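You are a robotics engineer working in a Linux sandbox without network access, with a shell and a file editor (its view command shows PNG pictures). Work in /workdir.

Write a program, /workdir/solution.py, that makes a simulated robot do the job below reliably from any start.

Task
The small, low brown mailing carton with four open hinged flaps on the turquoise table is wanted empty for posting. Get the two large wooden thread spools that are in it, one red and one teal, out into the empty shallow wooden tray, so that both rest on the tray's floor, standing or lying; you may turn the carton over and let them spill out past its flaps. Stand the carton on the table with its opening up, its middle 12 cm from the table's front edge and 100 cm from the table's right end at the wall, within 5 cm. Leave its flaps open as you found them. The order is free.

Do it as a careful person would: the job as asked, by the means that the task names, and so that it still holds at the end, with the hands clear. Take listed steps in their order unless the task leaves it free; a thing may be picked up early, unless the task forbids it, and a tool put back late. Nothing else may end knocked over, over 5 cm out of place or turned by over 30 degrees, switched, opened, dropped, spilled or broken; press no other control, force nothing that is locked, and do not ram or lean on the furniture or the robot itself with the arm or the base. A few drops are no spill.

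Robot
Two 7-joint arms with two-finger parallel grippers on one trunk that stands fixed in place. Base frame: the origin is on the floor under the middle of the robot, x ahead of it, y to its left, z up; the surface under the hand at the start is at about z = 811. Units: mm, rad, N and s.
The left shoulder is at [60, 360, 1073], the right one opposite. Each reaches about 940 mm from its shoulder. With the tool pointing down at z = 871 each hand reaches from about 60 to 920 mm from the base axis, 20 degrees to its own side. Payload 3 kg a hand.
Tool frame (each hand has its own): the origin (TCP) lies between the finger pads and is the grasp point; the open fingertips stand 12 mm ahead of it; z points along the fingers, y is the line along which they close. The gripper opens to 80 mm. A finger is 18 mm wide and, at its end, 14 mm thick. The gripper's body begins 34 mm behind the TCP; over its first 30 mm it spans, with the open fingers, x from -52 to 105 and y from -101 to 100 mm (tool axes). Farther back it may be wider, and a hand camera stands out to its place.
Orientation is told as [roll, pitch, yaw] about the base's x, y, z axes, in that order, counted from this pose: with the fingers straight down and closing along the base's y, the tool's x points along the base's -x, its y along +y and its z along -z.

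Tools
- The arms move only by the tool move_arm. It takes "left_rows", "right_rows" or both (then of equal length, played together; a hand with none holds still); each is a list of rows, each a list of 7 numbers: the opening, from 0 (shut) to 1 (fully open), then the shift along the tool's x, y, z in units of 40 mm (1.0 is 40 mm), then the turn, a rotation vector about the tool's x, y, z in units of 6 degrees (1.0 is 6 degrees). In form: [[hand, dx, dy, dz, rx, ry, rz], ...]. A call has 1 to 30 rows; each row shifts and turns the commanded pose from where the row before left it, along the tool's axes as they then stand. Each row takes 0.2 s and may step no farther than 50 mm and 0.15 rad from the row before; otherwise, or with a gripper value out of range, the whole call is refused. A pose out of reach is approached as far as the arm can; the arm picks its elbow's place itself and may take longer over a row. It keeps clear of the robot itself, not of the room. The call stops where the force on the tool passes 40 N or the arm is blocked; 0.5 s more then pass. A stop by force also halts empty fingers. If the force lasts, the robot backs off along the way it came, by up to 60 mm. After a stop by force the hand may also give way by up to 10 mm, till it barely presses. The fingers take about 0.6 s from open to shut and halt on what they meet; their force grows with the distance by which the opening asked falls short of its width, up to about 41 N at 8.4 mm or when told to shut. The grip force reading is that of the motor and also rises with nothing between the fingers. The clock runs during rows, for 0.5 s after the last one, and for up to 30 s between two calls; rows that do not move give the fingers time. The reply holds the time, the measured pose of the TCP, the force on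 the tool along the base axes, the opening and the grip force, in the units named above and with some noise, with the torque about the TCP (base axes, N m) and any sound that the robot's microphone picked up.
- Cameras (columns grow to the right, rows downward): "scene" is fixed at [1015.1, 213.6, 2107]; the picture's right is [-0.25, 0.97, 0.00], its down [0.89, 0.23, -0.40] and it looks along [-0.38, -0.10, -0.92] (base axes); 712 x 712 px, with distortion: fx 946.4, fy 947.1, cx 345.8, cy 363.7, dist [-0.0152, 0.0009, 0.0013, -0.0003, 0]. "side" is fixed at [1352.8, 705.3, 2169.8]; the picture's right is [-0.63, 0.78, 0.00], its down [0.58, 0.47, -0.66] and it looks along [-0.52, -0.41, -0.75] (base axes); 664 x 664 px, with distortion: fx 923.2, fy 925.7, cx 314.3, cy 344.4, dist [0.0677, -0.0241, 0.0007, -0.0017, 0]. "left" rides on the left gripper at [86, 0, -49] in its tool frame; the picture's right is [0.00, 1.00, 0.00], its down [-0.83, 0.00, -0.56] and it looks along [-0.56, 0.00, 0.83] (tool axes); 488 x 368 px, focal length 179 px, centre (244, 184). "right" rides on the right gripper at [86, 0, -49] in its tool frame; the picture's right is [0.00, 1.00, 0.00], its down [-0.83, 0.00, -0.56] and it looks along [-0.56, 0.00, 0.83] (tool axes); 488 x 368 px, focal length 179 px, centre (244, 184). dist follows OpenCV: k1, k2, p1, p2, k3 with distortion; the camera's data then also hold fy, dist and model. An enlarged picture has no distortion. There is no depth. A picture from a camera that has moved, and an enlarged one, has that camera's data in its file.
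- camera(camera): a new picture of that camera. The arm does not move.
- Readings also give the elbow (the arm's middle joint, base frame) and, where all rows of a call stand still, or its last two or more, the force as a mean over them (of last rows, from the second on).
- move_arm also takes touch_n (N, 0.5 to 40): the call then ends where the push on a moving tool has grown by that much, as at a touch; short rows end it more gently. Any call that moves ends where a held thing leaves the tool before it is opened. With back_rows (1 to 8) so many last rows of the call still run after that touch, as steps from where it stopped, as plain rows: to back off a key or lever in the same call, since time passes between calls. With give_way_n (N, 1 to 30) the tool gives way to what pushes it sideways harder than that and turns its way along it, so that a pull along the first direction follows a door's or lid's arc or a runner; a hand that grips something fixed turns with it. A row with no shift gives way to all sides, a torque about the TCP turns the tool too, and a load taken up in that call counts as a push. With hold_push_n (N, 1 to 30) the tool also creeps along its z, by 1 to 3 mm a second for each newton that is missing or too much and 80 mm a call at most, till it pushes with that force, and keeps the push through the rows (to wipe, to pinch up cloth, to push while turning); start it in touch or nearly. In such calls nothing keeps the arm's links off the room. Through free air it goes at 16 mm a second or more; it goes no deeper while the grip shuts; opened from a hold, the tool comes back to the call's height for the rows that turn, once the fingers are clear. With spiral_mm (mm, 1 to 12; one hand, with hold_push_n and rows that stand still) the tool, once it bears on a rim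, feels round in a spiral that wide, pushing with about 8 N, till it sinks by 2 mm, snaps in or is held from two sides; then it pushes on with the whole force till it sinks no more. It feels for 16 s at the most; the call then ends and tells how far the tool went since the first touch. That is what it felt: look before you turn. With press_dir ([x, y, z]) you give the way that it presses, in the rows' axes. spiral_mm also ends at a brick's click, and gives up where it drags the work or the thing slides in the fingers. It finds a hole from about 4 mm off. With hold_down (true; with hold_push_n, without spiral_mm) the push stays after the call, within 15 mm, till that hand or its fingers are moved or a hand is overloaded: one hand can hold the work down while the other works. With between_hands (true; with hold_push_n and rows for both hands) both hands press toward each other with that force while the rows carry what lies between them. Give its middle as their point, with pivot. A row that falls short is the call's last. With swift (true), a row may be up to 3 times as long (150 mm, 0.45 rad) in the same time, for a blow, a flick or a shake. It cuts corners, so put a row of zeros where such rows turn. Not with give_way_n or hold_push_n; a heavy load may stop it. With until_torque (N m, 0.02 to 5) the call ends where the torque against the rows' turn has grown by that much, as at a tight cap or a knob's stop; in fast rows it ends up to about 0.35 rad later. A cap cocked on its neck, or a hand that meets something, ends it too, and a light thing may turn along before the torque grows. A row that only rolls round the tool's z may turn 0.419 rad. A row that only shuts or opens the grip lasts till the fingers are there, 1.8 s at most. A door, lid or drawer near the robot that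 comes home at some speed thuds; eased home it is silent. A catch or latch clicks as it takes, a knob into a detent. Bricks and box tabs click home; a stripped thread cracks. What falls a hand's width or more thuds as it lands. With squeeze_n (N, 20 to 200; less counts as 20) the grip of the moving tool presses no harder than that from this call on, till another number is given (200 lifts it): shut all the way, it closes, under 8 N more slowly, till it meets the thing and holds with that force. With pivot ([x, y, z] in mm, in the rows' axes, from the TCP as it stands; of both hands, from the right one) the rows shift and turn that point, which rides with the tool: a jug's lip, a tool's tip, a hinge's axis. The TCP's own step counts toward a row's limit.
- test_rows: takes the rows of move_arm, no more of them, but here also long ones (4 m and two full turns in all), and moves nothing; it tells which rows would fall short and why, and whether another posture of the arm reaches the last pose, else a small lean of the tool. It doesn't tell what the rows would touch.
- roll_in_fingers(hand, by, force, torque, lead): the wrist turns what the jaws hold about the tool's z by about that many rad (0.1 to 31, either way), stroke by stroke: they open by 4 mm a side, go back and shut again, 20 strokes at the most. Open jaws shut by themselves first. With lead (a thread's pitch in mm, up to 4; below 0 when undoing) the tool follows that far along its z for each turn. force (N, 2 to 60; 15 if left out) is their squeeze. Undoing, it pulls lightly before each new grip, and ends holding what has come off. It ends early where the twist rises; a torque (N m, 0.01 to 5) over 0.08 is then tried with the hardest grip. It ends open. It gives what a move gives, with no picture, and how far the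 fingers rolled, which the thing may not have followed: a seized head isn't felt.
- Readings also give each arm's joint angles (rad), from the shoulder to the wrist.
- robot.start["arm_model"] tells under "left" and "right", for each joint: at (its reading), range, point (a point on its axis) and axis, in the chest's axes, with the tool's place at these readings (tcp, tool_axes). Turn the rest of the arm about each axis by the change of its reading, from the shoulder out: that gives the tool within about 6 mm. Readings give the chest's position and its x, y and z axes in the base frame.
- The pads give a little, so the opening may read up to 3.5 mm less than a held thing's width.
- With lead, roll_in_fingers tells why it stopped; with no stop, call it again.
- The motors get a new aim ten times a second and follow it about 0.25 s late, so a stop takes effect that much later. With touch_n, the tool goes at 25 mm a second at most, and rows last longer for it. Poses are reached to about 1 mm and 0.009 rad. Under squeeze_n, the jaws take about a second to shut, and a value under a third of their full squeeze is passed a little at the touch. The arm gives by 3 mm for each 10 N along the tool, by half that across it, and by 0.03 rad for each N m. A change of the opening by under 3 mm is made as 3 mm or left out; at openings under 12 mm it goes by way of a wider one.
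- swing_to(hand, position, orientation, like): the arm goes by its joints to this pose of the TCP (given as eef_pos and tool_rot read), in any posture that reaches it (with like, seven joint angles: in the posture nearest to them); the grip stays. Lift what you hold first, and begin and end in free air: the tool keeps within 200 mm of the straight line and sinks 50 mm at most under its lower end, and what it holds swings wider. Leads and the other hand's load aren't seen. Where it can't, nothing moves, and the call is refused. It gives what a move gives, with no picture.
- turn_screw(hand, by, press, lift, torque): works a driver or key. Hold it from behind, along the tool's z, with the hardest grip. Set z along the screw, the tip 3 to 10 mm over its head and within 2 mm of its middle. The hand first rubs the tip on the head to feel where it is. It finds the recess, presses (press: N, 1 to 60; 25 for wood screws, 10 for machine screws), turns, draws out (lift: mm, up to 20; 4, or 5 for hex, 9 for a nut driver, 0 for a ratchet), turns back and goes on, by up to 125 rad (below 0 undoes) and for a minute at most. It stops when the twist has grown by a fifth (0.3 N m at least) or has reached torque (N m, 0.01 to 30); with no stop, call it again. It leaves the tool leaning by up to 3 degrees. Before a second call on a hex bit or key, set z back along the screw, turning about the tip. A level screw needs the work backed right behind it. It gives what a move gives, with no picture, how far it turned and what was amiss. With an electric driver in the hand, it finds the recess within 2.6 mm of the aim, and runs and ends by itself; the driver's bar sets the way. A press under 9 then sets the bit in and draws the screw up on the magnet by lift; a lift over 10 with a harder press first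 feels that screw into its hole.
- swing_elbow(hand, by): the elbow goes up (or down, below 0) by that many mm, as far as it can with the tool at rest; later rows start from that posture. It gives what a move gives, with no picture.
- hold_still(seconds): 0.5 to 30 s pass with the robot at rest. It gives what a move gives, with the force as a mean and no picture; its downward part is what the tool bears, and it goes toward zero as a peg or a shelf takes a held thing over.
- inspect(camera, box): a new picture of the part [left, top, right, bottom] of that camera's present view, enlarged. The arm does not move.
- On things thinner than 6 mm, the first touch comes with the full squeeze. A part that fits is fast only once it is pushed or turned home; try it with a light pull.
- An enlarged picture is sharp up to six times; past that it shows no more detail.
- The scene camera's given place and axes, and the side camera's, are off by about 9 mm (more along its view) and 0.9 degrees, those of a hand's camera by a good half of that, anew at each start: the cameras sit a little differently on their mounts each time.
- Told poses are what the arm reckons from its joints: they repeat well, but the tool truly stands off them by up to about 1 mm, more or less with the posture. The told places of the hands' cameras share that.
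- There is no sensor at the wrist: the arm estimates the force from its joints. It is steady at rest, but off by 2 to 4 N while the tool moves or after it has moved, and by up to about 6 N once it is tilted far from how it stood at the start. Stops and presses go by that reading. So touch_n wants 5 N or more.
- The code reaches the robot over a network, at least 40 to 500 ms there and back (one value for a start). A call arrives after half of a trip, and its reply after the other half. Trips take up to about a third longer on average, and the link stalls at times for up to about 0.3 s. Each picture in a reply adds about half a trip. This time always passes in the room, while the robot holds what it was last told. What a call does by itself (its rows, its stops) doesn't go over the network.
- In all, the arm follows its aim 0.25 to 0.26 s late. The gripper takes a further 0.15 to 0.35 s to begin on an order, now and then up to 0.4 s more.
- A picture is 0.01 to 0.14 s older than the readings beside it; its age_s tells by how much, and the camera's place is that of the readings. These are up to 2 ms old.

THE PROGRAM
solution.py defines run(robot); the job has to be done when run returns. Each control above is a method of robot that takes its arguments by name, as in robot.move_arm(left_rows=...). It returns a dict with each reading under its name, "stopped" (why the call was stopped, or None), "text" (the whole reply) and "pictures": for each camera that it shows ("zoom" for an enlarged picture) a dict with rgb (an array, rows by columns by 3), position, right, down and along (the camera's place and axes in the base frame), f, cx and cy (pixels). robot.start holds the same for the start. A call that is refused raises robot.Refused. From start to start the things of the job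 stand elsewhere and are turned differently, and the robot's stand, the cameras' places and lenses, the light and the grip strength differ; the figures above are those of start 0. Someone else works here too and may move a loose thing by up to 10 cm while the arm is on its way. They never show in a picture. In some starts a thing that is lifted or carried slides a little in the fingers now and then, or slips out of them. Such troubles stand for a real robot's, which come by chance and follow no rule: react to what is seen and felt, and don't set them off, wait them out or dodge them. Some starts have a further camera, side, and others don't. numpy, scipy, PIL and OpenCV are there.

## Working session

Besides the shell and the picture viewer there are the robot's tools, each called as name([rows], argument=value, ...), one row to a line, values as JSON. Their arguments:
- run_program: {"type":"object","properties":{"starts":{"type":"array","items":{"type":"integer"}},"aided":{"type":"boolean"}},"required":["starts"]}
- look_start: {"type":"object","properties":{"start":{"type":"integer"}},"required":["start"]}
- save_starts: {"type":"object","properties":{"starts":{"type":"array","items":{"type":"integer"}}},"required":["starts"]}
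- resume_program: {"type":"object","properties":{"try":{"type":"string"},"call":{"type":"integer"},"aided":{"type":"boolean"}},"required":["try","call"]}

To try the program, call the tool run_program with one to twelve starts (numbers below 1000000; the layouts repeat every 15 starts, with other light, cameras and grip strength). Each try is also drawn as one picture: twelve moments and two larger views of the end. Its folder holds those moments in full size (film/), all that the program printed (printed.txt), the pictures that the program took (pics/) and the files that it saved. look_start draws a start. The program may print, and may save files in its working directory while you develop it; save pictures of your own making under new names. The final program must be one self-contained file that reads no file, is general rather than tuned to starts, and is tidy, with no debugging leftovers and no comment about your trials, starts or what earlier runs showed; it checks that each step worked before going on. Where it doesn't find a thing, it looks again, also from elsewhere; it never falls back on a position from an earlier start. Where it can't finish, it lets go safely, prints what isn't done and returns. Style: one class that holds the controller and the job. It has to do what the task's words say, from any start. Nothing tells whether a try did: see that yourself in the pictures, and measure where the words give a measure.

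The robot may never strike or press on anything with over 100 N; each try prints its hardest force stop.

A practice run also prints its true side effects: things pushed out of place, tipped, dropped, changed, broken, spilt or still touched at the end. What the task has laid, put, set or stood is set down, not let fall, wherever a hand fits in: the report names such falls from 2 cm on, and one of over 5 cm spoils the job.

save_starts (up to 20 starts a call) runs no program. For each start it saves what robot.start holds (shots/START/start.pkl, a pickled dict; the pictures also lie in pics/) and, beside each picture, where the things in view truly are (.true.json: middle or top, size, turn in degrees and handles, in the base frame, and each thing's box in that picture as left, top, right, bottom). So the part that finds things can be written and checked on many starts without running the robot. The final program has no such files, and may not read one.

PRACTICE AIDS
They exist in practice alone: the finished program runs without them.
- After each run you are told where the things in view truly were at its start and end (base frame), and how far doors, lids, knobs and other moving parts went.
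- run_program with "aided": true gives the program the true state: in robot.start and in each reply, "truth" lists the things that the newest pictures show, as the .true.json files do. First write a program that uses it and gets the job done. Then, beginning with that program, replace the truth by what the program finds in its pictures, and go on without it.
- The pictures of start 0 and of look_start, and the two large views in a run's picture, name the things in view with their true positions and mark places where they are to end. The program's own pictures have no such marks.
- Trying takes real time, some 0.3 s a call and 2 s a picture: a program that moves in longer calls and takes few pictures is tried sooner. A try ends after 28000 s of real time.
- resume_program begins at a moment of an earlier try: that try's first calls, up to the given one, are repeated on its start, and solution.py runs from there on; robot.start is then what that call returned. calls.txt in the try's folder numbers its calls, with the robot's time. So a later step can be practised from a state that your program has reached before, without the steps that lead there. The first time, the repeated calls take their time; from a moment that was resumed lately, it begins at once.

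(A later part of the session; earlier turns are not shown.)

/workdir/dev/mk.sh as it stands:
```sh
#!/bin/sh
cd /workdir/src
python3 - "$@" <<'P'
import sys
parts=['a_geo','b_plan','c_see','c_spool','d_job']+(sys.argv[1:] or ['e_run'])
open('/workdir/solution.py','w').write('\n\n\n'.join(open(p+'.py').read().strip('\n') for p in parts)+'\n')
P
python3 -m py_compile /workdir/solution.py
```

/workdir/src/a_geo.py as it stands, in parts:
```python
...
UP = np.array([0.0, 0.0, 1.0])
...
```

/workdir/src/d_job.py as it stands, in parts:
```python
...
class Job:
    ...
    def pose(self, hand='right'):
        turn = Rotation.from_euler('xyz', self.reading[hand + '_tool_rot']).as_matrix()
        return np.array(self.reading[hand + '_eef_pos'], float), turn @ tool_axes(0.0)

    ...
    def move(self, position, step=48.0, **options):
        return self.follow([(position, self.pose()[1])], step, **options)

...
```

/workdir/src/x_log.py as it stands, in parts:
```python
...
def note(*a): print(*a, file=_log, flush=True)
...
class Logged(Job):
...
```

```bash
cd /workdir && python3 dev/rep.py 020; awk '/ACT/{n++} n>=3' runs/020_start25/log.txt | grep -v support | cut -c1-170 | awk '!/ go r .* 108[01]\.[0-9]\]/' | head -90
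```

```text
020_start17 grasp(7.2) set(11.4) grasp(7.3) set(13.5) flap(20.0) | sup 0.9 0.69 sperr 1.0 164 111 110 110/164 111 110 110 | END [] miss 1.4 t 179.6 pics 27
020_start20 grasp(7.1) set(12.8) grasp(6.8) SLIP grasp(6.9) set(13.8) flap(20.0) | sup 0.84 0.7 sperr 1.4 164 110 110 110/164 111 110 110 | END [] miss 13.2 t 228.9 pics 33
020_start22 grasp(7.2) set(11.4) grasp(7.0) set(13.4) flap(20.0) | sup 0.88 0.71 sperr 0.5 165 110 110 110/165 111 110 110 | END [] miss 1.1 t 194.5 pics 27
020_start25 grasp(7.2) set(11.4) grasp(7.1) SLIP flap(20.0) rake(4.9) rake(5.3) grasp(6.7) set(13.5) flap(8.4) flap(20.0) | sup 0.88 0.66 sperr 2.2 164 110 111 110/164 111 111 112 | END [] miss 1.9 t 398.8 pics 57
020_start31 grasp(7.2) set(13.8) grasp(7.4) set(12.9) flap(20.0) | sup 0.83 0.55 sperr 1.5 166 110 110 109/165 109 110 109 | END [] miss 10.4 t 180.3 pics 27
020_start34 grasp(7.0) set(17.0) grasp(7.1) set(13.6) flap(20.0) | sup 0.88 0.69 sperr 1.0 165 110 110 110/165 110 110 110 | END [] miss 1.7 t 185.1 pics 27
ACT grasp [686.3 107.  852.8] [149.8   2.6  28.8] gap 7.1
    go r [ 632.9  132.9 1061.3] [150.   3.  29.] err [0.1 0.4 0. ] w 80.1 F [-0.1, 0.2, -0.2] t 95.8 dq 0 q3 1 ey 177   
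    go r [675.2 112.3 896. ] [150.   3.  29.] err [ 0.8 -0.4  0.2] w 68.1 F [0.6, 0.0, -1.8] t 98.4 dq 1 q3 -1 ey 195   
  last look shift [-0.6 -0.9  0. ] c -0.8 s 0.99 outline 21.4 shot 14
    go r [686.7 107.1 852.9] [150.   3.  29.] err [0.4 0.1 0.1] w 68.1 F [0.2, 1.5, 0.6] t 101.0 dq 1 q3 -2 ey 200   
    go r [686.5 107.1 852.6] [150.   3.  29.] err [-0.2  0.  -0.3] w 37.2 F [-0.1, 0.6, -0.2] t 102.8 dq 1 q3 -1 ey 200   
        truth [[686, 107, 844, -90, 2], [666, -219, 844, -91, 0], 'C', [660, 110, 859, -90, 0], 165, 110, 110, 110, 'T', [665, -220]]
    go r [ 632.1  132.6 1046.3] [150.   3.  29.] err [ -0.7   0.1 -44.9] w 3.9 F [0.7, 2.8, -0.4] t 105.2 dq 1 q3 2 ey 176 stopped in row 10 (right hand): the held thing 
        truth [[634, 182, 833, -171, 90], [666, -219, 844, -91, 0], 'C', [660, 110, 859, -90, 0], 165, 110, 110, 110, 'T', [665, -220]]
    go r [ 632.3  132.3 1060.6] [150.   3.  29.] err [-0.5 -0.2 -0.7] w 0.0 F [0.8, 1.2, -1.8] t 106.4 dq 2 q3 3 ey 175   
    go r [ 632.2  132.3 1061.1] [150.   3.  29.] err [-0.1  0.   0.5] w 79.5 F [-0.1, 1.4, -1.8] t 107.9 dq 2 q3 3 ey 174   
        truth [[634, 182, 833, -171, 90], [666, -219, 844, -91, 0], 'C', [660, 110, 859, -90, 0], 165, 110, 110, 'T', [665, -220]]
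        truth [[634, 182, 833, -171, 90], [666, -219, 844, -91, 0], 'C', [660, 110, 859, -90, 0], 110, 110, 'T', [665, -220]]
LOOK 15 5 tray [ 665.  -219.2   -0.1] carton [659.3 110.3 180.1 164.  110.  111.  109.5] err [-0.7  0.3]
  spool R [ 25.8 -71.7  23. ] [0.15, -0.99, 0.0] c 49.3 s 0.87 err [-0.6 -0.1  1. ] tilt 90
  spool T tray [0.0, 0.0, 1.0] c 9.1 s 1.02 err [-0.4  0.5  0. ] tilt 0
  plan grasp 2.5 [-1.7 -1.7 -1.7 -1.9] NO
  plan flap 5 [20.  20.  20.   5.9] -> 0 [659.5 -34.  970.7] [  0.1 -20.    0. ] 44 cost 0.0 
ACT flap [659.5 -34.  970.7] [  0.1 -20.    0. ] gap 20.0
    go r [ 659.5  -59.5 1073.9] [  0. -20.  -0.] err [-0.1  0.1  0.2] w 79.5 F [0.3, 1.1, 0.3] t 137.7 dq 1 q3 -2 ey 68   
        truth [[634, 182, 833, -171, 90], [666, -219, 844, -91, 0], 'C', [660, 110, 859, -90, 0], 165, 110, 110, 110, 'T', [665, -220]]
    go r [ 659.5  -58.3 1036.7] [  0. -20.   0.] err [-0.1 -0.4  0.2] w 43.5 F [0.2, 0.8, 0.1] t 139.1 dq 1 q3 -1 ey 72   
    go r [659.6 -34.2 970.5] [  0. -20.   0.] err [ 0.1 -0.2 -0.2] w 43.5 F [1.4, 0.8, 0.8] t 142.7 dq 0 q3 0 ey 89   
    go r [659.6 -34.4 970.4] [  0. -20.   0.] err [ 0.  -0.2 -0.1] w 3.3 F [1.4, 0.1, 0.7] t 144.1 dq 0 q3 0 ey 89   
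    go r [618.2 -67.5 970. ] [  0. -20.   0.] err [ 0.8  0.5 -0.7] w 3.3 F [0.2, -0.2, 1.0] t 145.5 dq 0 q3 0 ey 71   
        truth [[593, 149, 833, -171, 90], [666, -219, 844, -91, 0], 'C', [619, 77, 859, -90, 0], 165, 110, 110, 110, 'T', [665, -220]]
    go r [617.5 -67.6 970.5] [  0. -20.   0.] err [-0.7 -0.1  0.5] w 43.8 F [-0.6, -0.3, 0.5] t 146.8 dq 0 q3 1 ey 70   
    go r [ 617.6  -93.3 1074.1] [  0. -20.   0.] err [-0.1 -0.1  0.4] w 43.8 F [-0.3, 1.4, 0.3] t 148.6 dq 0 q3 -1 ey 47   
    go r [ 617.5  -93.3 1074.2] [  0. -20.   0.] err [-0.1  0.   0.1] w 79.8 F [-0.4, 1.4, 0.6] t 150.2 dq 0 q3 -1 ey 47   
        truth [[593, 149, 833, -171, 90], [666, -219, 844, -91, 0], 'C', [619, 77, 859, -90, 0], 165, 110, 110, 'T', [665, -220]]
        truth [[593, 149, 833, -171, 90], [666, -219, 844, -91, 0], 'C', [619, 77, 859, -90, 0], 165, 110, 110, 110, 'T', [665, -220]]
    go r [ 614.7   46.4 1081. ] [85.  0.  0.] err [ 0.1 -0.   0. ] w 79.8 F [-0.8, 1.2, -1.4] t 163.2 dq 1 q3 -2 ey 126   
LOOK 21 5 tray [ 664.9 -219.1    0. ] carton [618.3  77.1 179.9 163.6 110.1 110.5 109.6] err [-0.7  0.1]
  spool R [ 26.1 -72.2  23. ] [0.15, -0.99, 0.0] c 51.6 s 0.93 err [-0.6  0.3  1. ] tilt 90
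  spool T tray [0.0, 0.0, 1.0] c 4.0 s 1.04 err [-0.   0.6  0. ] tilt 0
  plan grasp 2.5 [-1.7 -1.7 -1.7 -1.7] NO
  plan rake 2.5 [-7.7 -8.2 -8.4 -8.4] NO
  plan grasp 2.0 [-1.6 -1.7 -1.8 -1.7] NO
  plan rake 2.0 [ 4.9  4.6  4.5 -0.8] -> 0 [585.4 164.3 883.5] [-15.6 -32.   13.2] 9 cost 2.7 [ 34.5 -59.7  -0. ]
ACT rake [585.4 164.3 883.5] [-15.6 -32.   13.2] gap 4.9
    go r [ 603.    44.9 1084.1] [-16. -32.  13.] err [ 0.2 -0.6 -0.2] w 79.8 F [-1.0, 1.0, -0.6] t 184.5 dq 1 q3 2 ey 82   
    go r [588.2 146.7 914.2] [-16. -32.  13.] err [0.2 0.6 0.9] w 9.6 F [-1.3, 0.4, 0.7] t 187.2 dq 6 q3 7 ey 150   
  last look shift [-0.4  0.4  0. ] c 14.8 s 0.83 outline 28.1 shot 26
    go r [584.9 164.5 882.5] [-16. -32.  13.] err [-0.5  0.2 -1. ] w 9.6 F [-1.3, 0.9, 1.4] t 189.4 dq 6 q3 7 ey 166   
        truth [[593, 149, 833, -171, 90], [666, -219, 844, -91, 0], 'C', [619, 77, 859, -90, 0], 165, 110, 110, 115, 'T', [665, -220]]
    go r [585.5 164.1 872.9] [-15. -32.  13.] err [ 0.1 -0.2  7.4] w 9.6 F [-0.9, 0.4, 0.4] t 190.8 dq 6 q3 7 ey 167 stopped in row 1 (right hand): the force on the tool 
        truth [[593, 149, 833, -171, 90], [666, -219, 844, -91, 0], 'C', [619, 77, 859, -90, 0], 165, 110, 110, 119, 'T', [665, -220]]
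    go r [618.5 107.  872.5] [-15. -32.  13.] err [-1.5  2.6 -0.4] w 8.4 F [-5.4, 5.7, 9.5] t 197.1 dq 6 q3 7 ey 143   
        truth [[626, 93, 833, -172, 90], [666, -220, 844, -91, 0], 'C', [643, 40, 859, -90, 0], 165, 110, 110, 119, 'T', [665, -221]]
    go r [619.8 103.8 874.7] [-15. -32.  13.] err [ 1.3 -3.2 -6.8] w 9.6 F [-1.8, 0.9, -1.2] t 197.9 dq 6 q3 7 ey 141   
        truth [[626, 91, 833, -172, 90], [666, -220, 844, -91, 0], 'C', [643, 40, 859, -90, 0], 165, 110, 110, 119, 'T', [665, -221]]
    go r [ 603.3   46.  1084.2] [-16. -32.  13.] err [ 0.5  0.5 -0.2] w 9.6 F [-1.3, 1.1, 1.3] t 200.7 dq 1 q3 4 ey 81   
    go r [ 603.3   46.1 1084.3] [-16. -32.  13.] err [0.  0.1 0.1] w 79.5 F [-1.4, 1.1, 1.5] t 202.3 dq 1 q3 4 ey 81   
    go r [ 690.5 -234.7 1081. ] [150.   0.  -0.] err [-0.4 -0.6  0. ] w 79.5 F [-1.1, 1.7, -0.6] t 214.0 dq 0 q3 0 ey 33   
        truth [[626, 91, 833, -172, 90], [666, -220, 844, -91, 0], 'C', [643, 40, 859, -90, 0], 165, 110, 110, 'T', [665, -221]]
    go r [ 634.6 -219.1 1081. ] [-0.  0.  0.] err [-0.3  0.   0. ] w 79.5 F [0.1, 0.5, -0.3] t 218.6 dq 1 q3 -5 ey 31   
        truth [[626, 91, 833, -172, 90], [666, -220, 844, -91, 0], 'C', [643, 40, 859, -90, 0], 165, 110, 110, 119, 'T', [665, -221]]
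LOOK 27 5 tray [ 665.2 -219.9   -0.1] carton [641.8  40.7 179.4 163.6 110.8 110.8 118. ] err [-1.2  0.7]
  spool R [ 16.7 -50.8  23. ] [0.14, -0.99, 0.0] c 64.3 s 0.96 err [-0.4  0.7  1. ] tilt 90
  spool T tray [0.0, 0.0, 1.0] c 4.0 s 1.11 err [-0.2  0.9  0. ] tilt 0
  plan grasp 2.5 [-1.1 -2.8 -2.9 -3.4] NO
  plan rake 2.5 [5.3 5.5 3.5 3.3] -> 0 [624.  118.3 888.2] [-23.8 -29.4   9.7] 32 cost 1.7 [ 25.4 -49.   -0. ]
ACT rake [624.  118.3 888.2] [-23.8 -29.4   9.7] gap 5.3
    go r [623.6 105.1 921.4] [-23. -29.  10.] err [ 0.7 -0.   0.8] w 32.1 F [-1.5, 0.9, 0.1] t 232.2 dq 5 q3 6 ey 138   
  last look shift [-0.1  0.6  0. ] c 14.5 s 0.94 outline 28.8 shot 32
    go r [623.7 118.7 888.1] [-23. -29.  10.] err [-0.3  0.4 -0.1] w 32.1 F [0.1, 1.2, 0.9] t 234.5 dq 6 q3 7 ey 149   
    go r [623.5 118.4 877.8] [-23. -29.  10.] err [-0.5  0.1  7.6] w 32.1 F [0.0, 0.2, 0.7] t 235.9 dq 7 q3 7 ey 151 stopped in row 1 (right hand): the force on the tool 
    go r [648.1  73.7 877.1] [-23. -29.  10.] err [-0.8  4.3 -0.7] w 30.9 F [-2.6, 6.7, 9.5] t 241.1 dq 7 q3 8 ey 131   
        truth [[651, 47, 833, -173, 90], [666, -220, 844, -91, 0], 'C', [643, 39, 859, -90, 0], 166, 110, 110, 119, 'T', [665, -221]]
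    go r [648.6  70.4 880.3] [-23. -29.  10.] err [ 0.5 -3.3 -5.8] w 32.1 F [-0.2, 1.3, -0.6] t 242.1 dq 7 q3 8 ey 130   
        truth [[651, 46, 833, -173, 90], [666, -220, 844, -91, 0], 'C', [643, 39, 859, -90, 0], 166, 110, 110, 119, 'T', [665, -221]]
    go r [ 618.3   38.3 1082.7] [-23. -29.  10.] err [ 0.6 -0.9  0.5] w 32.1 F [-0.6, 2.4, -0.6] t 244.9 dq 1 q3 5 ey 80   
    go r [ 618.3   38.4 1082.6] [-23. -29.  10.] err [ 0.   0.1 -0.1] w 80.1 F [-0.5, 2.4, -0.7] t 246.9 dq 2 q3 5 ey 80   
        truth [[651, 46, 833, -173, 90], [666, -220, 844, -91, 0], 'C', [643, 39, 859, -90, 0], 166, 110, 110, 'T', [665, -221]]
        truth [[651, 46, 833, -173, 90], [666, -220, 844, -91, 0], 'C', [643, 39, 859, -90, 0], 166, 110, 110, 119, 'T', [665, -221]]
LOOK 33 5 tray [ 665.1 -220.3   -0.2] carton [642.4  39.2 179.6 163.8 110.6 110.7 118.4] err [-0.6  0.2]
  spool R [-8.4 -7.5 23. ] [0.14, -0.99, 0.0] c 60.1 s 0.94 err [-0.1  0.6  1. ] tilt 90
  spool T tray [0.0, 0.0, 1.0] c 4.1 s 1.10 err [-0.4  0.8  0. ] tilt 0
  plan grasp 2.5 [6.7 6.7 6.6 6.6] -> 0 [649.6  44.  846.7] [-174.4   -3.8   21.7] 78 cost 5.9 
ACT grasp [649.6  44.  846.7] [-174.4   -3.8   21.7] gap 6.7
    go r [ 599.2   47.7 1061.6] [-175.   -4.   22.] err [ 0.7  0.3 -0.4] w 80.1 F [-0.8, -0.1, -1.0] t 273.9 dq 1 q3 4 ey 100   
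    go r [638.3  44.2 890.6] [-175.   -4.   22.] err [ 0.1 -0.5  0.4] w 80.1 F [-0.5, 2.4, -0.1] t 276.3 dq 1 q3 -1 ey 146   
  last look shift [ 0.5 -0.7  0. ] c 14.4 s 0.93 outline 28.4 shot 38
    go r [649.2  44.  846.2] [-175.   -4.   22.] err [-0.4  0.  -0.5] w 80.1 F [-2.0, 0.9, -0.3] t 279.0 dq 2 q3 -2 ey 157   
    go r [649.1  44.1 846.6] [-175.   -4.   22.] err [-0.1  0.1  0.4] w 55.8 F [-1.7, 1.0, -0.3] t 280.9 dq 3 q3 -2 ey 157   
        truth [[651, 44, 833, -175, 90], [666, -220, 844, -91, 0], 'C', [643, 39, 859, -90, 0], 166, 110, 110, 119, 'T', [665, -221]]
    go r [ 598.4   48.6 1091.7] [-174.   -4.   22.] err [-0.1  1.2 -0.1] w 55.5 F [-1.1, 0.9, -0.4] t 284.1 dq 1 q3 4 ey 96   
        truth [[600, 48, 1078, 178, 92], [666, -220, 844, -91, 0], 'C', [643, 39, 859, -90, 0], 166, 110, 110, 119, 'T', [665, -221]]
  plan set 5 [13.5 13.5 13.4 13.5] -> 0 [ 654.5 -301.   847.5] [120.6  -3.8  20.3] 80 cost 3.2 
ACT set [ 654.5 -301.   847.5] [120.6  -3.8  20.3] gap 13.5
```

```bash
cd /workdir && sed -n '84,96p' runs/020_start25/calls.txt | cut -c1-220; cat src/x_t2.py | head -40
```

```text
84 202.3 s move_arm
85 204.5 s swing_to
86 204.6 s camera
87 208.4 s swing_to
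88 208.5 s camera
89 212.1 s swing_to
90 212.2 s camera
91 214.0 s swing_to
92 214.1 s camera
93 218.6 s swing_to
94 218.7 s camera
95 229.8 s swing_to
96 232.2 s move_arm
def run(robot):
    j = Aided(robot)
    j.follow(j.route(np.array([600, -200, 1050.0]), tool_axes(0.0, 0.0, 0.0)))
    j.look()
    # friction of the tip on the table
    j.grip(0)
    for lean in (0.0, 30.0):
        A = tool_axes(90.0, lean, 0.0)
        j.follow(j.route(np.array([640, -480, 1000.0]), A))
        j.move(np.array([640, -480, 845.0]), A)
        j.move(np.array([640, -480, 810.0]), A, touch_n=6)
        p = j.pose()[0]
        j.move(p - 7 * UP, A)
        for sgn in (1, -1):
            for k in range(2):
                j.reading = robot.move_arm(right_rows=[[0, *map(float, np.array([0, sgn * 4., 0]) @ A / 40), 0, 0, 0]] * 3)
                j.note('drag', lean, sgn, j.pose()[0], j.reading['right_contact_force'])
        j.move(np.array([640, -480, 1000.0]), A)
    for lean, force, w in ((15., 6, 70), (30., 6, 70), (30., 6, 0), (40., 6, 60), (20., 10, 70)):
        j.follow(j.route(np.array([600, -220, 1050.0]), tool_axes(0.0, 0.0, 0.0)))
        j.look()
        s = [s for s in j.spools if j.in_tray(s)][0]
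        d = np.array([0, -1.0, 0]) if s.centre[1] > -225 else np.array([0, 1.0, 0])
        A = tool_axes(0.0 if d[1] > 0 else 180.0, 0., 0.)
        A = max((A @ Rotation.from_euler('x', a, degrees=True).as_matrix() for a in (lean, -lean)), key=lambda M: -M[:, 2] @ d)
        side = -np.sign(A[:, 1] @ d)
        if s.centre[2] < 840 and w: w = min(w, 28 / np.sin(np.radians(lean)) - 14)
        tip = np.array([0, side * (w / 2 if w else -14), TIP])
        p = s.centre + UP * half_height(s) - 8 * d - A @ tip
        j.note('TRY', lean, force, w, s.centre, s.axis, d)
        j.opening['right'] = float(w)
        j.follow(j.route(p + 120 * UP, A)); j.move(p + 8 * UP, A)
        j.move(p - 8 * UP, A, touch_n=5)
        q = j.pose()[0]
        j.note('touched at', q - p)
        j.move(q - UP * force * 0.3, A)
        j.move(q - UP * force * 0.3 + 15 * d, A, 5)
        j.move(q - UP * force * 0.3 + 35 * d, A, 5)
        j.move(q + 35 * d + 120 * UP, A)
```

```bash
cd /workdir && sed -n '74,84p' runs/020_start25/calls.txt | cut -c1-220; grep -n "" runs/020_start25/calls.txt | head -3
```

```text
74 167.1 s swing_to
75 167.2 s camera
76 184.5 s swing_to
77 187.2 s move_arm
78 187.3 s camera
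79 189.4 s move_arm
80 190.8 s move_arm
81 197.1 s move_arm
82 197.9 s move_arm
83 200.7 s move_arm
84 202.3 s move_arm
1:1 2.4 s move_arm
2:2 3.9 s swing_to
3:3 4.0 s camera
```

```bash
cd /workdir && cat > src/x_t5.py <<'E'
def run(robot):
    j = Logged(robot)
    j.opening['right'] = 9.0
    d = np.array([-0.15, -0.99, 0]) * 22
    for force in (5, 3, 7, 10):
        for s in (1, -1):
            note('FORCE', force, s)
            axes = j.pose()[1]
            j.move(j.pose()[0] + s * d, 2.5, hold_push_n=force, press_dir=(-UP @ axes).tolist())
    j.finish = None
E
dev/mk.sh x_log x_t5
```

```text
(no output)
```

resume_program(try="runs/020_start25", call=80, aided=true)

```text
start 25: the program ran to its end; ended at 210 s after 8 calls; force stops 0; side effects: parcel is still touched; parcel front is still touched; parcel left is still touched; picture: runs/021_start25/film.png
truly, at the start (base frame, mm): large wooden thread spool middle [688.0, 110.0, 843.0], turned -90.0 degrees; wool tray top [665.0, -220.0, 816.0], turned -90.0 degrees; large wooden thread spool middle [632.0, 110.0, 843.0], turned -90.0 degrees; mailing carton middle [660.0, 110.0, 859.0], turned -90.0 degrees; turquoise table top top [890.0, -50.0, 811.0], turned -90.0 degrees; mailing carton left flap middle [660.0, 244.0, 943.0], turned to 110.0 degrees (shut 0.0, open 170.0); mailing carton right flap middle [660.0, -25.0, 943.0], turned to 110.0 degrees (shut 0.0, open 170.0); mailing carton front flap middle [534.0, 110.0, 919.0], turned to 165.2 degrees (shut 0.0, open 170.0); cream sewing machine pattern dial middle [829.0, 192.0, 991.0], turned to 0.0 degrees (shut 0.0, open 90.0); white carton front flap middle [875.0, -296.0, 1042.0], turned to 62.0 degrees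 (shut 0.0, open 170.0); mailing carton back flap middle [760.0, 110.0, 948.0], turned to 110.0 degrees (shut 0.0, open 170.0); small plastic thread spool middle [890.0, 275.0, 1072.0], turned -11.0 degrees; cream sewing machine start button middle [845.0, 432.0, 1011.0], slid to -0.0 (shut 0.0, open 4.0); wool tray middle [665.0, -220.0, 836.0], turned -90.0 degrees; cream sewing machine stitch length dial middle [829.0, 192.0, 916.0], turned to 90.0 degrees (shut 0.0, open 180.0); cream sewing machine foot lifter middle [848.0, 465.0, 986.0], turned to 0.0 degrees (shut 0.0, open 55.0)
truly, at the end (base frame, mm): large wooden thread spool middle [624.0, 146.0, 851.0], turned -179.0 degrees; wool tray top [665.0, -220.0, 816.0], turned -90.0 degrees; large wooden thread spool middle [666.0, -219.0, 844.0], turned -91.0 degrees; mailing carton middle [626.0, 98.0, 878.0], turned -93.0 degrees; turquoise table top top [890.0, -50.0, 811.0], turned -90.0 degrees; mailing carton front flap middle [489.0, 105.0, 903.0], turned to 170.0 degrees (shut 0.0, open 170.0); mailing carton left flap middle [613.0, 240.0, 957.0], turned to 119.3 degrees (shut 0.0, open 170.0); mailing carton back flap middle [700.0, 95.0, 990.0], turned to 110.1 degrees (shut 0.0, open 170.0); cream sewing machine power switch middle [801.0, 165.0, 837.0], turned to -0.0 degrees (shut 0.0, open 40.0); mailing carton right flap middle [598.0, -35.0, 960.0], turned to 110.9 degrees (shut 0.0, open 170.0); cream sewing machine stitch length dial middle [829.0, 192.0, 916.0], turned to 90.0 degrees (shut 0.0, open 180.0); cream sewing machine pattern dial middle [829.0, 192.0, 991.0], turned to 0.0 degrees (shut 0.0, open 90.0); quilt block middle [850.0, 40.0, 813.0], turned -90.0 degrees; cream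 sewing machine middle [890.0, 310.0, 935.0], turned -90.0 degrees; cream sewing machine handwheel middle [890.0, 130.0, 991.0], turned to 0.0 degrees (shut 0.0, open 360.0); cream sewing machine bobbin cover middle [823.0, 415.0, 862.0], slid to 0.0 (shut 0.0, open 40.0)
truly, parts that move: mailing carton left flap turns from 0 (shut) to 170 (open) degrees: 110 at the start, 110 to 119.3 on the way, 119.3 at the end; mailing carton right flap turns from 0 (shut) to 170 (open) degrees: 110 at the start, 109.7 to 110.9 on the way, 110.9 at the end; mailing carton front flap turns from 0 (shut) to 170 (open) degrees: 165.2 at the start, 165.2 to 170 on the way, 170 at the end; cream sewing machine pattern dial turns from 0 (shut) to 90 (open) degrees: 0 at the start, 0 to 0 on the way, 0 at the end; white carton front flap turns from 0 (shut) to 170 (open) degrees: 62 at the start, 62 to 62 on the way, 62 at the end; mailing carton back flap turns from 0 (shut) to 170 (open) degrees: 110 at the start, 110 to 110.1 on the way, 110.1 at the end; cream sewing machine start button slides from 0 (shut) to 4 (open) mm: -0 at the start, -0 to -0 on the way, -0 at the end; cream sewing machine stitch length dial turns from 0 (shut) to 180 (open) degrees: 90 at the start, 90 to 90 on the way, 90 at the end
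```

```bash
cd /workdir && cut -c1-150 runs/021_start25/log.txt
```

```text
FORCE 5 1
    go r [582.1 144.  872.8] [-15. -32.  13.] err [-0.1  1.7  0. ] w 8.7 F [-1.7, 4.5, 5.8] t 193.2 dq 6 q3 8 ey 157   
        truth [[591, 130, 833, -171, 90], [666, -219, 844, -91, 0], 'C', [619, 77, 859, -90, 0], 165, 110, 110, 119, 'T', [665, -220]]
FORCE 5 -1
    go r [586.1 163.3 872.6] [-15. -32.  13.] err [ 0.7 -2.5 -0.2] w 9.6 F [-1.1, -2.4, 3.1] t 195.7 dq 6 q3 7 ey 167   
        truth [[594, 148, 833, -172, 90], [666, -219, 844, -91, 0], 'C', [619, 79, 859, -90, 0], 165, 110, 110, 119, 'T', [665, -220]]
FORCE 3 1
    go r [581.4 143.6 872.7] [-16. -32.  13.] err [-1.4  2.1  0.1] w 9.0 F [-0.1, 3.4, 3.7] t 198.1 dq 7 q3 8 ey 157   
        truth [[591, 130, 833, -172, 90], [666, -219, 844, -91, 0], 'C', [619, 78, 859, -90, 0], 165, 110, 110, 119, 'T', [665, -220]]
FORCE 3 -1
    go r [585.3 163.6 872.6] [-15. -32.  13.] err [ 0.6 -1.8 -0.1] w 9.6 F [-0.1, -2.1, 3.8] t 200.5 dq 6 q3 8 ey 167   
        truth [[594, 146, 833, -172, 90], [666, -219, 844, -91, 0], 'C', [620, 81, 859, -90, 0], 165, 110, 110, 119, 'T', [665, -220]]
FORCE 7 1
    go r [582.5 142.3 864.3] [-16. -32.  14.] err [ 0.5  0.5 -8.3] w 9.6 F [-1.4, 1.1, 2.7] t 202.9 dq 7 q3 8 ey 157   SHORT
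        truth [[605, 132, 833, -171, 90], [666, -219, 844, -91, 0], 'C', [620, 81, 859, -90, 0], 170, 110, 110, 119, 'T', [665, -220]]
FORCE 7 -1
    go r [585.3 162.9 862.3] [-16. -32.  14.] err [-0.5 -1.2 -2. ] w 9.6 F [-2.4, -4.4, 7.9] t 205.3 dq 7 q3 8 ey 167   
        truth [[607, 139, 833, -175, 90], [666, -219, 844, -91, 0], 'C', [618, 86, 859, -93, 0], 170, 110, 110, 119, 'T', [665, -220]]
FORCE 10 1
    go r [581.2 143.9 855.6] [-16. -31.  14.] err [-0.8  2.8 -6.7] w 9.6 F [-1.6, 4.3, 7.1] t 207.8 dq 7 q3 9 ey 159   
        truth [[612, 139, 843, -174, 91], [666, -219, 844, -91, 0], 'C', [622, 92, 870, -88, 8], 170, 111, 110, 119, 'T', [665, -220]]
FORCE 10 -1
    go r [585.2 163.8 849.7] [-16. -32.  14.] err [ 0.7 -1.9 -5.9] w 9.6 F [-1.6, -3.1, 7.4] t 210.2 dq 8 q3 9 ey 169   
        truth [[624, 146, 851, -179, 91], [666, -219, 844, -91, 0], 'C', [626, 98, 878, -93, 14], 170, 111, 110, 119, 'T', [665, -220]]
```

View /workdir/runs/021_start25/film.png

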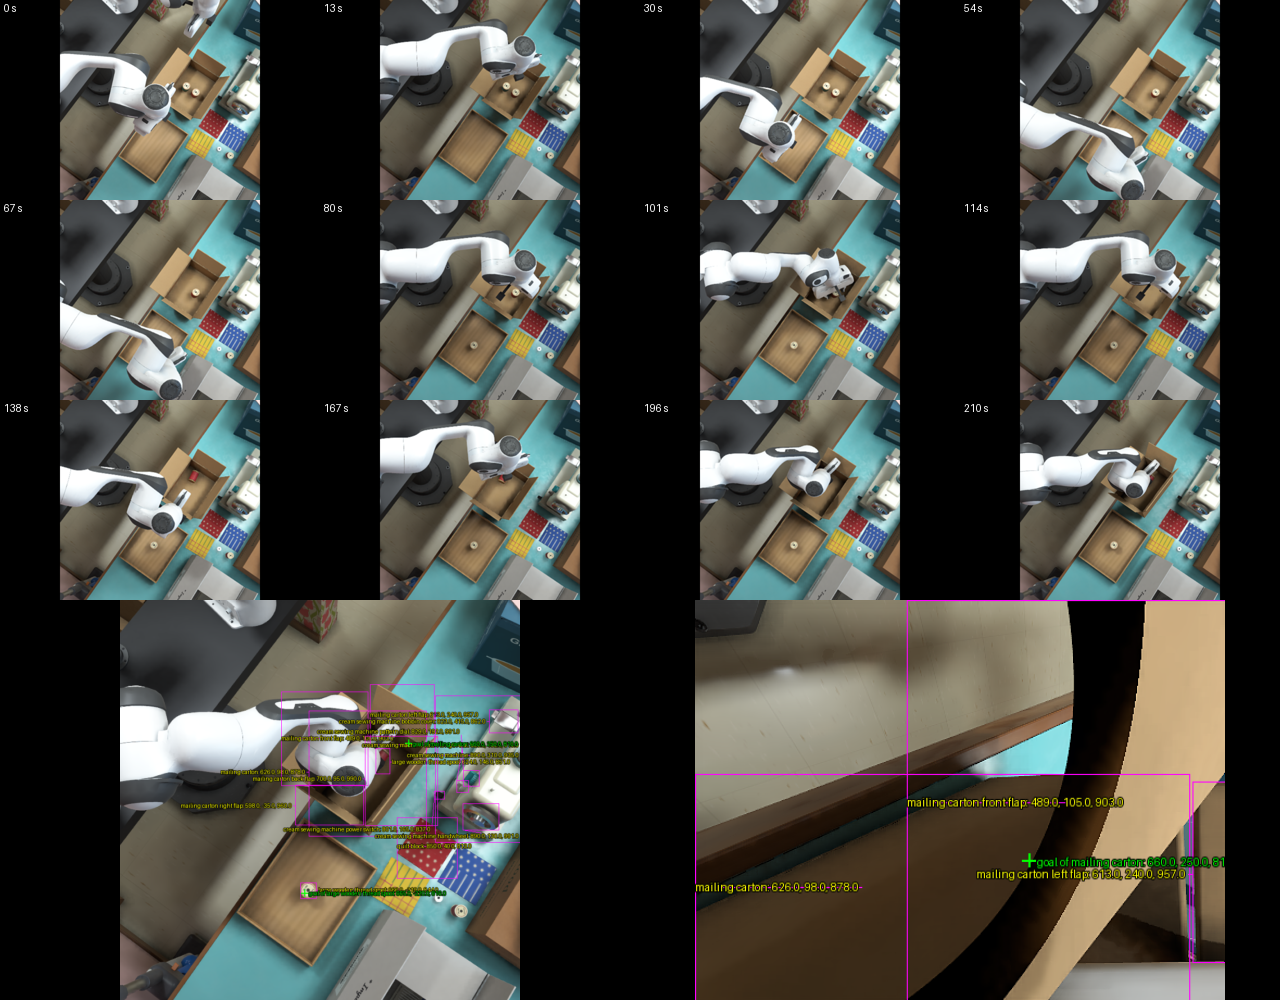

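```bash
cd /workdir && cat > src/x_t5.py <<'E'
def run(robot):
    j = Logged(robot)
    j.opening['right'] = 9.0
    d = np.array([0.15, -0.99, 0]) * 30
    for depth in (2, 3, 4, 1):
        for s in (1, -1):
            note('DEPTH', depth, s)
            j.move(j.pose()[0] - depth * UP)
            j.move(j.pose()[0] + s * d, 4)
            j.move(j.pose()[0] + 10 * UP)
            j.move(j.pose()[0] - 18 * UP, touch_n=5)
    j.move(j.pose()[0] + 10 * UP)
E
dev/mk.sh x_log x_t5
```

```text
(no output)
```

resume_program(try="runs/020_start25", call=80, aided=true)

```text
start 25: the program ran to its end; ended at 235 s after 33 calls; force stops 0; side effects: none; picture: runs/022_start25/film.png
truly, at the start (base frame, mm): large wooden thread spool middle [688.0, 110.0, 843.0], turned -90.0 degrees; wool tray top [665.0, -220.0, 816.0], turned -90.0 degrees; large wooden thread spool middle [632.0, 110.0, 843.0], turned -90.0 degrees; mailing carton middle [660.0, 110.0, 859.0], turned -90.0 degrees; turquoise table top top [890.0, -50.0, 811.0], turned -90.0 degrees; mailing carton left flap middle [660.0, 244.0, 943.0], turned to 110.0 degrees (shut 0.0, open 170.0); mailing carton right flap middle [660.0, -25.0, 943.0], turned to 110.0 degrees (shut 0.0, open 170.0); mailing carton front flap middle [534.0, 110.0, 919.0], turned to 165.2 degrees (shut 0.0, open 170.0); cream sewing machine pattern dial middle [829.0, 192.0, 991.0], turned to 0.0 degrees (shut 0.0, open 90.0); white carton front flap middle [875.0, -296.0, 1042.0], turned to 62.0 degrees (shut 0.0, open 170.0); mailing carton back flap middle [760.0, 110.0, 948.0], turned to 110.0 degrees (shut 0.0, open 170.0); small plastic thread spool middle [890.0, 275.0, 1072.0], turned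 -11.0 degrees; cream sewing machine start button middle [845.0, 432.0, 1011.0], slid to -0.0 (shut 0.0, open 4.0); wool tray middle [665.0, -220.0, 836.0], turned -90.0 degrees; cream sewing machine stitch length dial middle [829.0, 192.0, 916.0], turned to 90.0 degrees (shut 0.0, open 180.0); cream sewing machine foot lifter middle [848.0, 465.0, 986.0], turned to 0.0 degrees (shut 0.0, open 55.0)
truly, at the end (base frame, mm): large wooden thread spool middle [601.0, 90.0, 833.0], turned -173.0 degrees; wool tray top [665.0, -220.0, 816.0], turned -90.0 degrees; large wooden thread spool middle [666.0, -219.0, 844.0], turned -91.0 degrees; mailing carton middle [611.0, 87.0, 859.0], turned -93.0 degrees; turquoise table top top [890.0, -50.0, 811.0], turned -90.0 degrees; mailing carton left flap middle [617.0, 227.0, 940.0], turned to 119.5 degrees (shut 0.0, open 170.0); mailing carton front flap middle [485.0, 92.0, 916.0], turned to 170.0 degrees (shut 0.0, open 170.0); mailing carton back flap middle [711.0, 82.0, 948.0], turned to 110.3 degrees (shut 0.0, open 170.0); cream sewing machine power switch middle [801.0, 165.0, 837.0], turned to -0.0 degrees (shut 0.0, open 40.0); mailing carton right flap middle [605.0, -48.0, 943.0], turned to 110.3 degrees (shut 0.0, open 170.0); cream sewing machine stitch length dial middle [829.0, 192.0, 916.0], turned to 90.0 degrees (shut 0.0, open 180.0); cream sewing machine pattern dial middle [829.0, 192.0, 991.0], turned to 0.0 degrees (shut 0.0, open 90.0); quilt block middle [850.0, 40.0, 813.0], turned -90.0 degrees; right table drawer middle [777.0, 5.0, 666.0], slid to 0.0 (shut 0.0, open 300.0); cream sewing machine handwheel middle [890.0, 130.0, 991.0], turned to 0.0 degrees (shut 0.0, open 360.0); cream sewing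 machine middle [890.0, 310.0, 935.0], turned -90.0 degrees
truly, parts that move: mailing carton left flap turns from 0 (shut) to 170 (open) degrees: 110 at the start, 110 to 119.5 on the way, 119.5 at the end; mailing carton right flap turns from 0 (shut) to 170 (open) degrees: 110 at the start, 110 to 110.3 on the way, 110.3 at the end; mailing carton front flap turns from 0 (shut) to 170 (open) degrees: 165.2 at the start, 165.2 to 170 on the way, 170 at the end; cream sewing machine pattern dial turns from 0 (shut) to 90 (open) degrees: 0 at the start, 0 to 0 on the way, 0 at the end; white carton front flap turns from 0 (shut) to 170 (open) degrees: 62 at the start, 62 to 62 on the way, 62 at the end; mailing carton back flap turns from 0 (shut) to 170 (open) degrees: 110 at the start, 110 to 110.3 on the way, 110.3 at the end; cream sewing machine start button slides from 0 (shut) to 4 (open) mm: -0 at the start, -0 to -0 on the way, -0 at the end; cream sewing machine stitch length dial turns from 0 (shut) to 180 (open) degrees: 90 at the start, 90 to 90 on the way, 90 at the end
```

```bash
cd /workdir && sed -e 's/\[-1[56]. -3[12].  1[34].\]//' -e 's/dq.*ey [0-9]*//' -e 's/stopped in row.*/TOUCH/' -e "s/, \[666.*'C'//" -e "s/'T'.*//" runs/022_start25/log.txt | cut -c1-120
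```

```text
DEPTH 2 1
    go r [585.5 164.2 872.7]  err [0.  0.1 1.9] w 9.3 F [-1.8, 0.0, 3.9] t 191.6    
        truth [[593, 149, 833, -171, 90], [619, 77, 859, -90, 0], 165, 110, 110, 119, 
    go r [589.8 135.4 872.9]  err [-0.2  0.9  0.2] w 9.0 F [-1.6, 2.8, 3.2] t 193.9    
        truth [[597, 121, 833, -171, 90], [619, 77, 859, -90, 0], 165, 110, 110, 119, 
    go r [590.2 134.4 880.3]  err [ 0.4 -1.  -2.6] w 9.6 F [-0.6, 0.5, -0.2] t 194.7    
        truth [[597, 120, 833, -171, 90], [619, 77, 859, -90, 0], 165, 110, 110, 119, 
    go r [590.6 134.5 873. ]  err [ 0.4  0.1 10.7] w 9.6 F [-1.1, 0.5, 0.1] t 196.0  TOUCH
DEPTH 2 -1
    go r [590.5 134.7 872.9]  err [-0.1  0.2  1.9] w 9.6 F [-0.8, -0.6, 3.5] t 196.8    
    go r [585.4 164.4 876.5]  err [-0.6  0.   3.6] w 9.0 F [-0.5, -2.5, 9.5] t 199.1    
        truth [[595, 140, 841, 143, 109], [618, 85, 859, -90, 0], 165, 110, 110, 119, 
    go r [585.3 164.3 881. ]  err [-0.1 -0.1 -5.5] w 9.6 F [0.0, 0.8, -1.1] t 200.6    
        truth [[597, 132, 833, -172, 90], [618, 85, 859, -90, 0], 165, 110, 110, 119, 
    go r [585.5 164.3 873. ]  err [ 0.2  0.  10. ] w 9.6 F [-0.9, 0.9, 0.8] t 202.0  TOUCH
        truth [[597, 132, 833, -173, 90], [618, 85, 859, -90, 0], 165, 110, 110, 119, 
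DEPTH 3 1
    go r [585.4 164.3 872.9]  err [-0.1  0.   2.9] w 9.3 F [-2.5, -0.1, 5.7] t 202.8    
        truth [[597, 132, 833, -172, 90], [618, 85, 859, -90, 0], 165, 110, 110, 119, 
    go r [589.2 137.7 872.8]  err [-0.7  3.1 -0.1] w 9.0 F [-2.3, 4.1, 5.8] t 205.0    
        truth [[601, 106, 833, -172, 90], [618, 84, 859, -90, 0], 166, 110, 110, 119, 
    go r [590.  135.1 879.3]  err [ 0.8 -2.6 -3.5] w 9.6 F [-2.2, 1.5, -0.6] t 205.8    
        truth [[601, 105, 833, -172, 90], [618, 84, 859, -90, 0], 166, 110, 110, 119, 
    go r [589.6 135.2 873. ]  err [-0.4  0.1 11.7] w 9.6 F [-2.3, 1.0, 1.0] t 207.0  TOUCH
DEPTH 3 -1
    go r [589.6 135.1 872.9]  err [ 0.  -0.1  2.9] w 9.3 F [-3.8, 0.3, 6.1] t 207.8    
    go r [586.2 164.1 871.7]  err [ 1.1 -0.7 -1.2] w 9.6 F [-1.3, -1.8, 4.4] t 210.1    
        truth [[599, 124, 847, 124, 132], [618, 84, 859, -90, 0], 166, 110, 110, 119, 
    go r [585.8 164.6 879.7]  err [-0.4  0.5 -2. ] w 9.6 F [-0.3, 1.1, -0.8] t 210.9    
        truth [[601, 104, 833, -172, 90], [618, 84, 859, -90, 0], 166, 110, 110, 119, 
    go r [585.1 165.  864. ]  err [-0.7  0.4  2.3] w 9.6 F [0.3, 2.4, 1.1] t 212.6  TOUCH
        truth [[601, 104, 833, -172, 90], [618, 84, 859, -90, 0], 170, 110, 110, 119, 
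DEPTH 4 1
    go r [584.7 165.  862.5]  err [-0.4  0.   2.5] w 9.6 F [-0.6, 1.3, 5.4] t 213.4    
    go r [589.5 135.7 862. ]  err [ 0.3  0.4 -0.5] w 9.3 F [-2.6, 5.5, 4.8] t 215.6    
        truth [[604, 92, 833, -170, 90], [618, 79, 859, -90, 0], 170, 110, 110, 119, 
    go r [590.1 134.4 868.9]  err [ 0.6 -1.3 -3.1] w 9.6 F [-2.7, 1.9, -0.7] t 216.4    
        truth [[604, 91, 833, -170, 90], [618, 79, 859, -90, 0], 170, 110, 110, 119, 
    go r [590.2 135.2 863. ]  err [ 0.1  0.8 12.1] w 9.6 F [-1.3, 1.5, 0.6] t 217.8  TOUCH
DEPTH 4 -1
    go r [589.9 135.  861.8]  err [-0.3 -0.2  2.8] w 9.3 F [-3.0, 1.8, 5.9] t 218.6    
    go r [585.6 163.6 861.3]  err [ 0.2 -1.1 -0.5] w 9.6 F [-1.1, -1.9, 5.4] t 220.8    
        truth [[598, 103, 833, -173, 90], [611, 87, 859, -93, 0], 170, 110, 110, 119, 
    go r [585.4 164.2 867.8]  err [-0.2  0.6 -3.5] w 9.6 F [-0.6, 1.2, -1.2] t 222.3    
    go r [584.9 164.4 863.3]  err [-0.5  0.2 13.5] w 9.6 F [-0.3, -0.1, -0.8] t 223.5  TOUCH
DEPTH 1 1
    go r [584.9 164.3 863. ]  err [ 0.  -0.1  0.7] w 9.6 F [-0.8, -0.4, 0.7] t 224.3    
    go r [590.2 135.  863. ]  err [0.8 0.4 0. ] w 9.3 F [-2.9, 4.1, 2.8] t 226.5    
        truth [[601, 91, 833, -173, 90], [611, 87, 859, -93, 0], 170, 110, 110, 119, 
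    go r [590.  134.5 871.6]  err [-0.2 -0.5 -1.4] w 9.6 F [-1.5, 2.1, -0.5] t 227.4    
    go r [590.  135.1 862.2]  err [0.  0.6 8.6] w 9.6 F [-1.0, 0.6, 0.7] t 228.8  TOUCH
        truth [[601, 90, 833, -173, 90], [611, 87, 859, -93, 0], 170, 110, 110, 119, 
DEPTH 1 -1
    go r [589.9 135.1 861.9]  err [-0.1  0.   0.7] w 9.6 F [-1.9, 0.8, 2.1] t 229.6    
    go r [586.1 162.7 861.8]  err [ 0.7 -2.1 -0.1] w 9.6 F [-0.3, -3.0, 2.7] t 231.8    
        truth [[601, 90, 833, -173, 90], [611, 87, 859, -93, 0], 170, 110, 110, 120, 
    go r [585.  163.8 871. ]  err [-1.1  1.1 -0.8] w 9.6 F [0.2, 0.8, 0.2] t 232.6    
    go r [585.4 164.1 862.7]  err [0.4 0.3 9.7] w 9.6 F [1.5, 1.2, 2.5] t 233.9  TOUCH
    go r [585.1 164.  873.4]  err [-0.3 -0.1  0.7] w 9.6 F [0.5, 0.4, 0.4] t 234.7    
```

```bash
cd /workdir && grep -h -B3 -A1 "the held thing" runs/0{10,11,12,13,14,15,16,17,19,20}_*/log.txt | grep -v "^--" | grep -A1 "held thing" | cut -c1-130 | grep -v "^--"; grep -c MOVED runs/0{16,17,19,20}_*/log.txt | grep -v ":0"
```

```text
  go r [624.6 132.2 970.3] [-24.1  -2.9  17.7] err [ -7.7   5.5 -75.8] w 0.0 F [-0.6, 0.0, 0.7] t 20.0 stopped in row 5 (right han
      truth [[668, 136, 843, -90, 0], [630, 139, 843, -101, 0], 'C', [640, 136, 859, -90, 0], 165, 110, 110, 110]
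  go r [645.2 163.7 952.7] [-68.3   1.3  16.3] err [ -0.9   2.8 -95.5] w 0.0 F [0.5, -1.1, 2.3] t 19.0 stopped in row 5 (right han
      truth [[642, 109, 843, 179, 0], [640, 156, 843, -173, 0], 'C', [643, 137, 859, 179, 0], 165, 110, 110, 110]
  go r [646.4 144.6 990.3] [-62.9   1.4  15.7] err [ -3.    4.9 -56.6] w 0.0 F [1.4, 0.4, 2.7] t 37.5 stopped in row 6 (right hand
      truth [[642, 109, 843, 179, 0], [640, 179, 834, -170, 90], 'C', [643, 137, 859, 179, 0], 165, 110, 110, 110]
  go r [684.  108.6 993.7] [160.5   3.9  32.8] err [  2.4  -1.1 -45.4] w 0.0 F [-2.0, -2.7, -1.3] t 37.2 stopped in row 7 (right h
      truth [[676, 119, 843, -91, 0], [627, 176, 843, -89, 0], 'C', [660, 110, 859, -90, 0], 170, 110, 110, 110]
  go r [660.5 115.5 988.1] [172.4   4.3  27.5] err [  5.4  -0.3 -51.3] w 0.0 F [-1.0, -0.7, 0.1] t 55.7 stopped in row 6 (right ha
      truth [[667, 175, 833, -3, 90], [627, 176, 843, -89, 0], 'C', [660, 110, 859, -90, 0], 170, 110, 110, 110]
    go r [ 641.4  116.9 1003.9] [160.1   4.6  32.4] err [  9.6  -3.1 -35.7] w 0.0 F [-1.6, -1.0, -0.5] t 104.9 stopped in row 8 (r
        truth [[655, 109, 843, -100, 1], [658, -221, 844, -90, 0], 'C', [660, 110, 859, -90, 0], 169, 110, 110, 110, 'T', [665, -2
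    go r [ 602.9 -201.2 1050. ] [118.3  -0.6  29.5] err [ 0.4  0.1 -0.2] w 0.0 F [-1.2, 0.9, 1.0] t 111.7 stopped in row 10 (right
        truth [[602, -231, 834, 173, 90], [664, -217, 844, -94, 0], 'C', [660, 110, 859, -90, 0], 165, 110, 110, 'T', [665, -220]]
    go r [633.7 151.4 955.3] [150.3   4.5  30.4] err [ 30.5 -12.  -90.7] w 0.0 F [1.5, 0.2, -0.5] t 117.8 stopped in row 5 (right 
        truth [[646, 148, 843, -111, 0], [665, -219, 844, -90, 0], 'C', [640, 136, 859, -90, 0], 165, 110, 110, 110, 'T', [665, -2
    go r [ 677.7  -20.3 1081.9] [181.   -0.4   0.1] err [  34.5 -149.3    0.9] w 0.0 F [-0.1, -2.0, 0.2] t 240.8 stopped in row 6 
        truth [[642, -13, 829, 178, 90], [665, -219, 844, -90, 0], 'C', [640, 136, 859, -90, 0], 165, 110, 110, 110, 'T', [665, -2
    go r [ 593.  -297.4  893.1] [115.1   0.4  29.5] err [-4.1  7.6  9.3] w 8.1 F [-0.8, 0.9, 1.5] t 119.1 stopped in row 2 (right 
        truth [[590, -288, 844, -151, 0], [613, -220, 844, -91, 0], 'C', [610, 110, 859, -90, 0], 110, 'T', [615, -220]]
    go r [ 618.3  126.2 1005.2] [-117.  -12.   -2.] err [  8.6  -6.2 -91.9] w 0.0 F [-2.0, -2.3, -0.6] t 110.8 dq 2 q3 4 ey 173 st
        truth [[626, 120, 844, 174, 2], [661, -220, 844, 176, 0], 'C', [643, 137, 859, 179, 0], 165, 110, 110, 110, 'T', [665, -22
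    go r [ 632.1  132.6 1046.3] [150.   3.  29.] err [ -0.7   0.1 -44.9] w 3.9 F [0.7, 2.8, -0.4] t 105.2 dq 1 q3 2 ey 176 stopped
        truth [[634, 182, 833, -171, 90], [666, -219, 844, -91, 0], 'C', [660, 110, 859, -90, 0], 165, 110, 110, 110, 'T', [665, -
runs/016_start0/log.txt:1
runs/016_start4/log.txt:1
runs/017_start11/log.txt:1
runs/017_start13/log.txt:1
runs/017_start8/log.txt:1
runs/017_start9/log.txt:1
```

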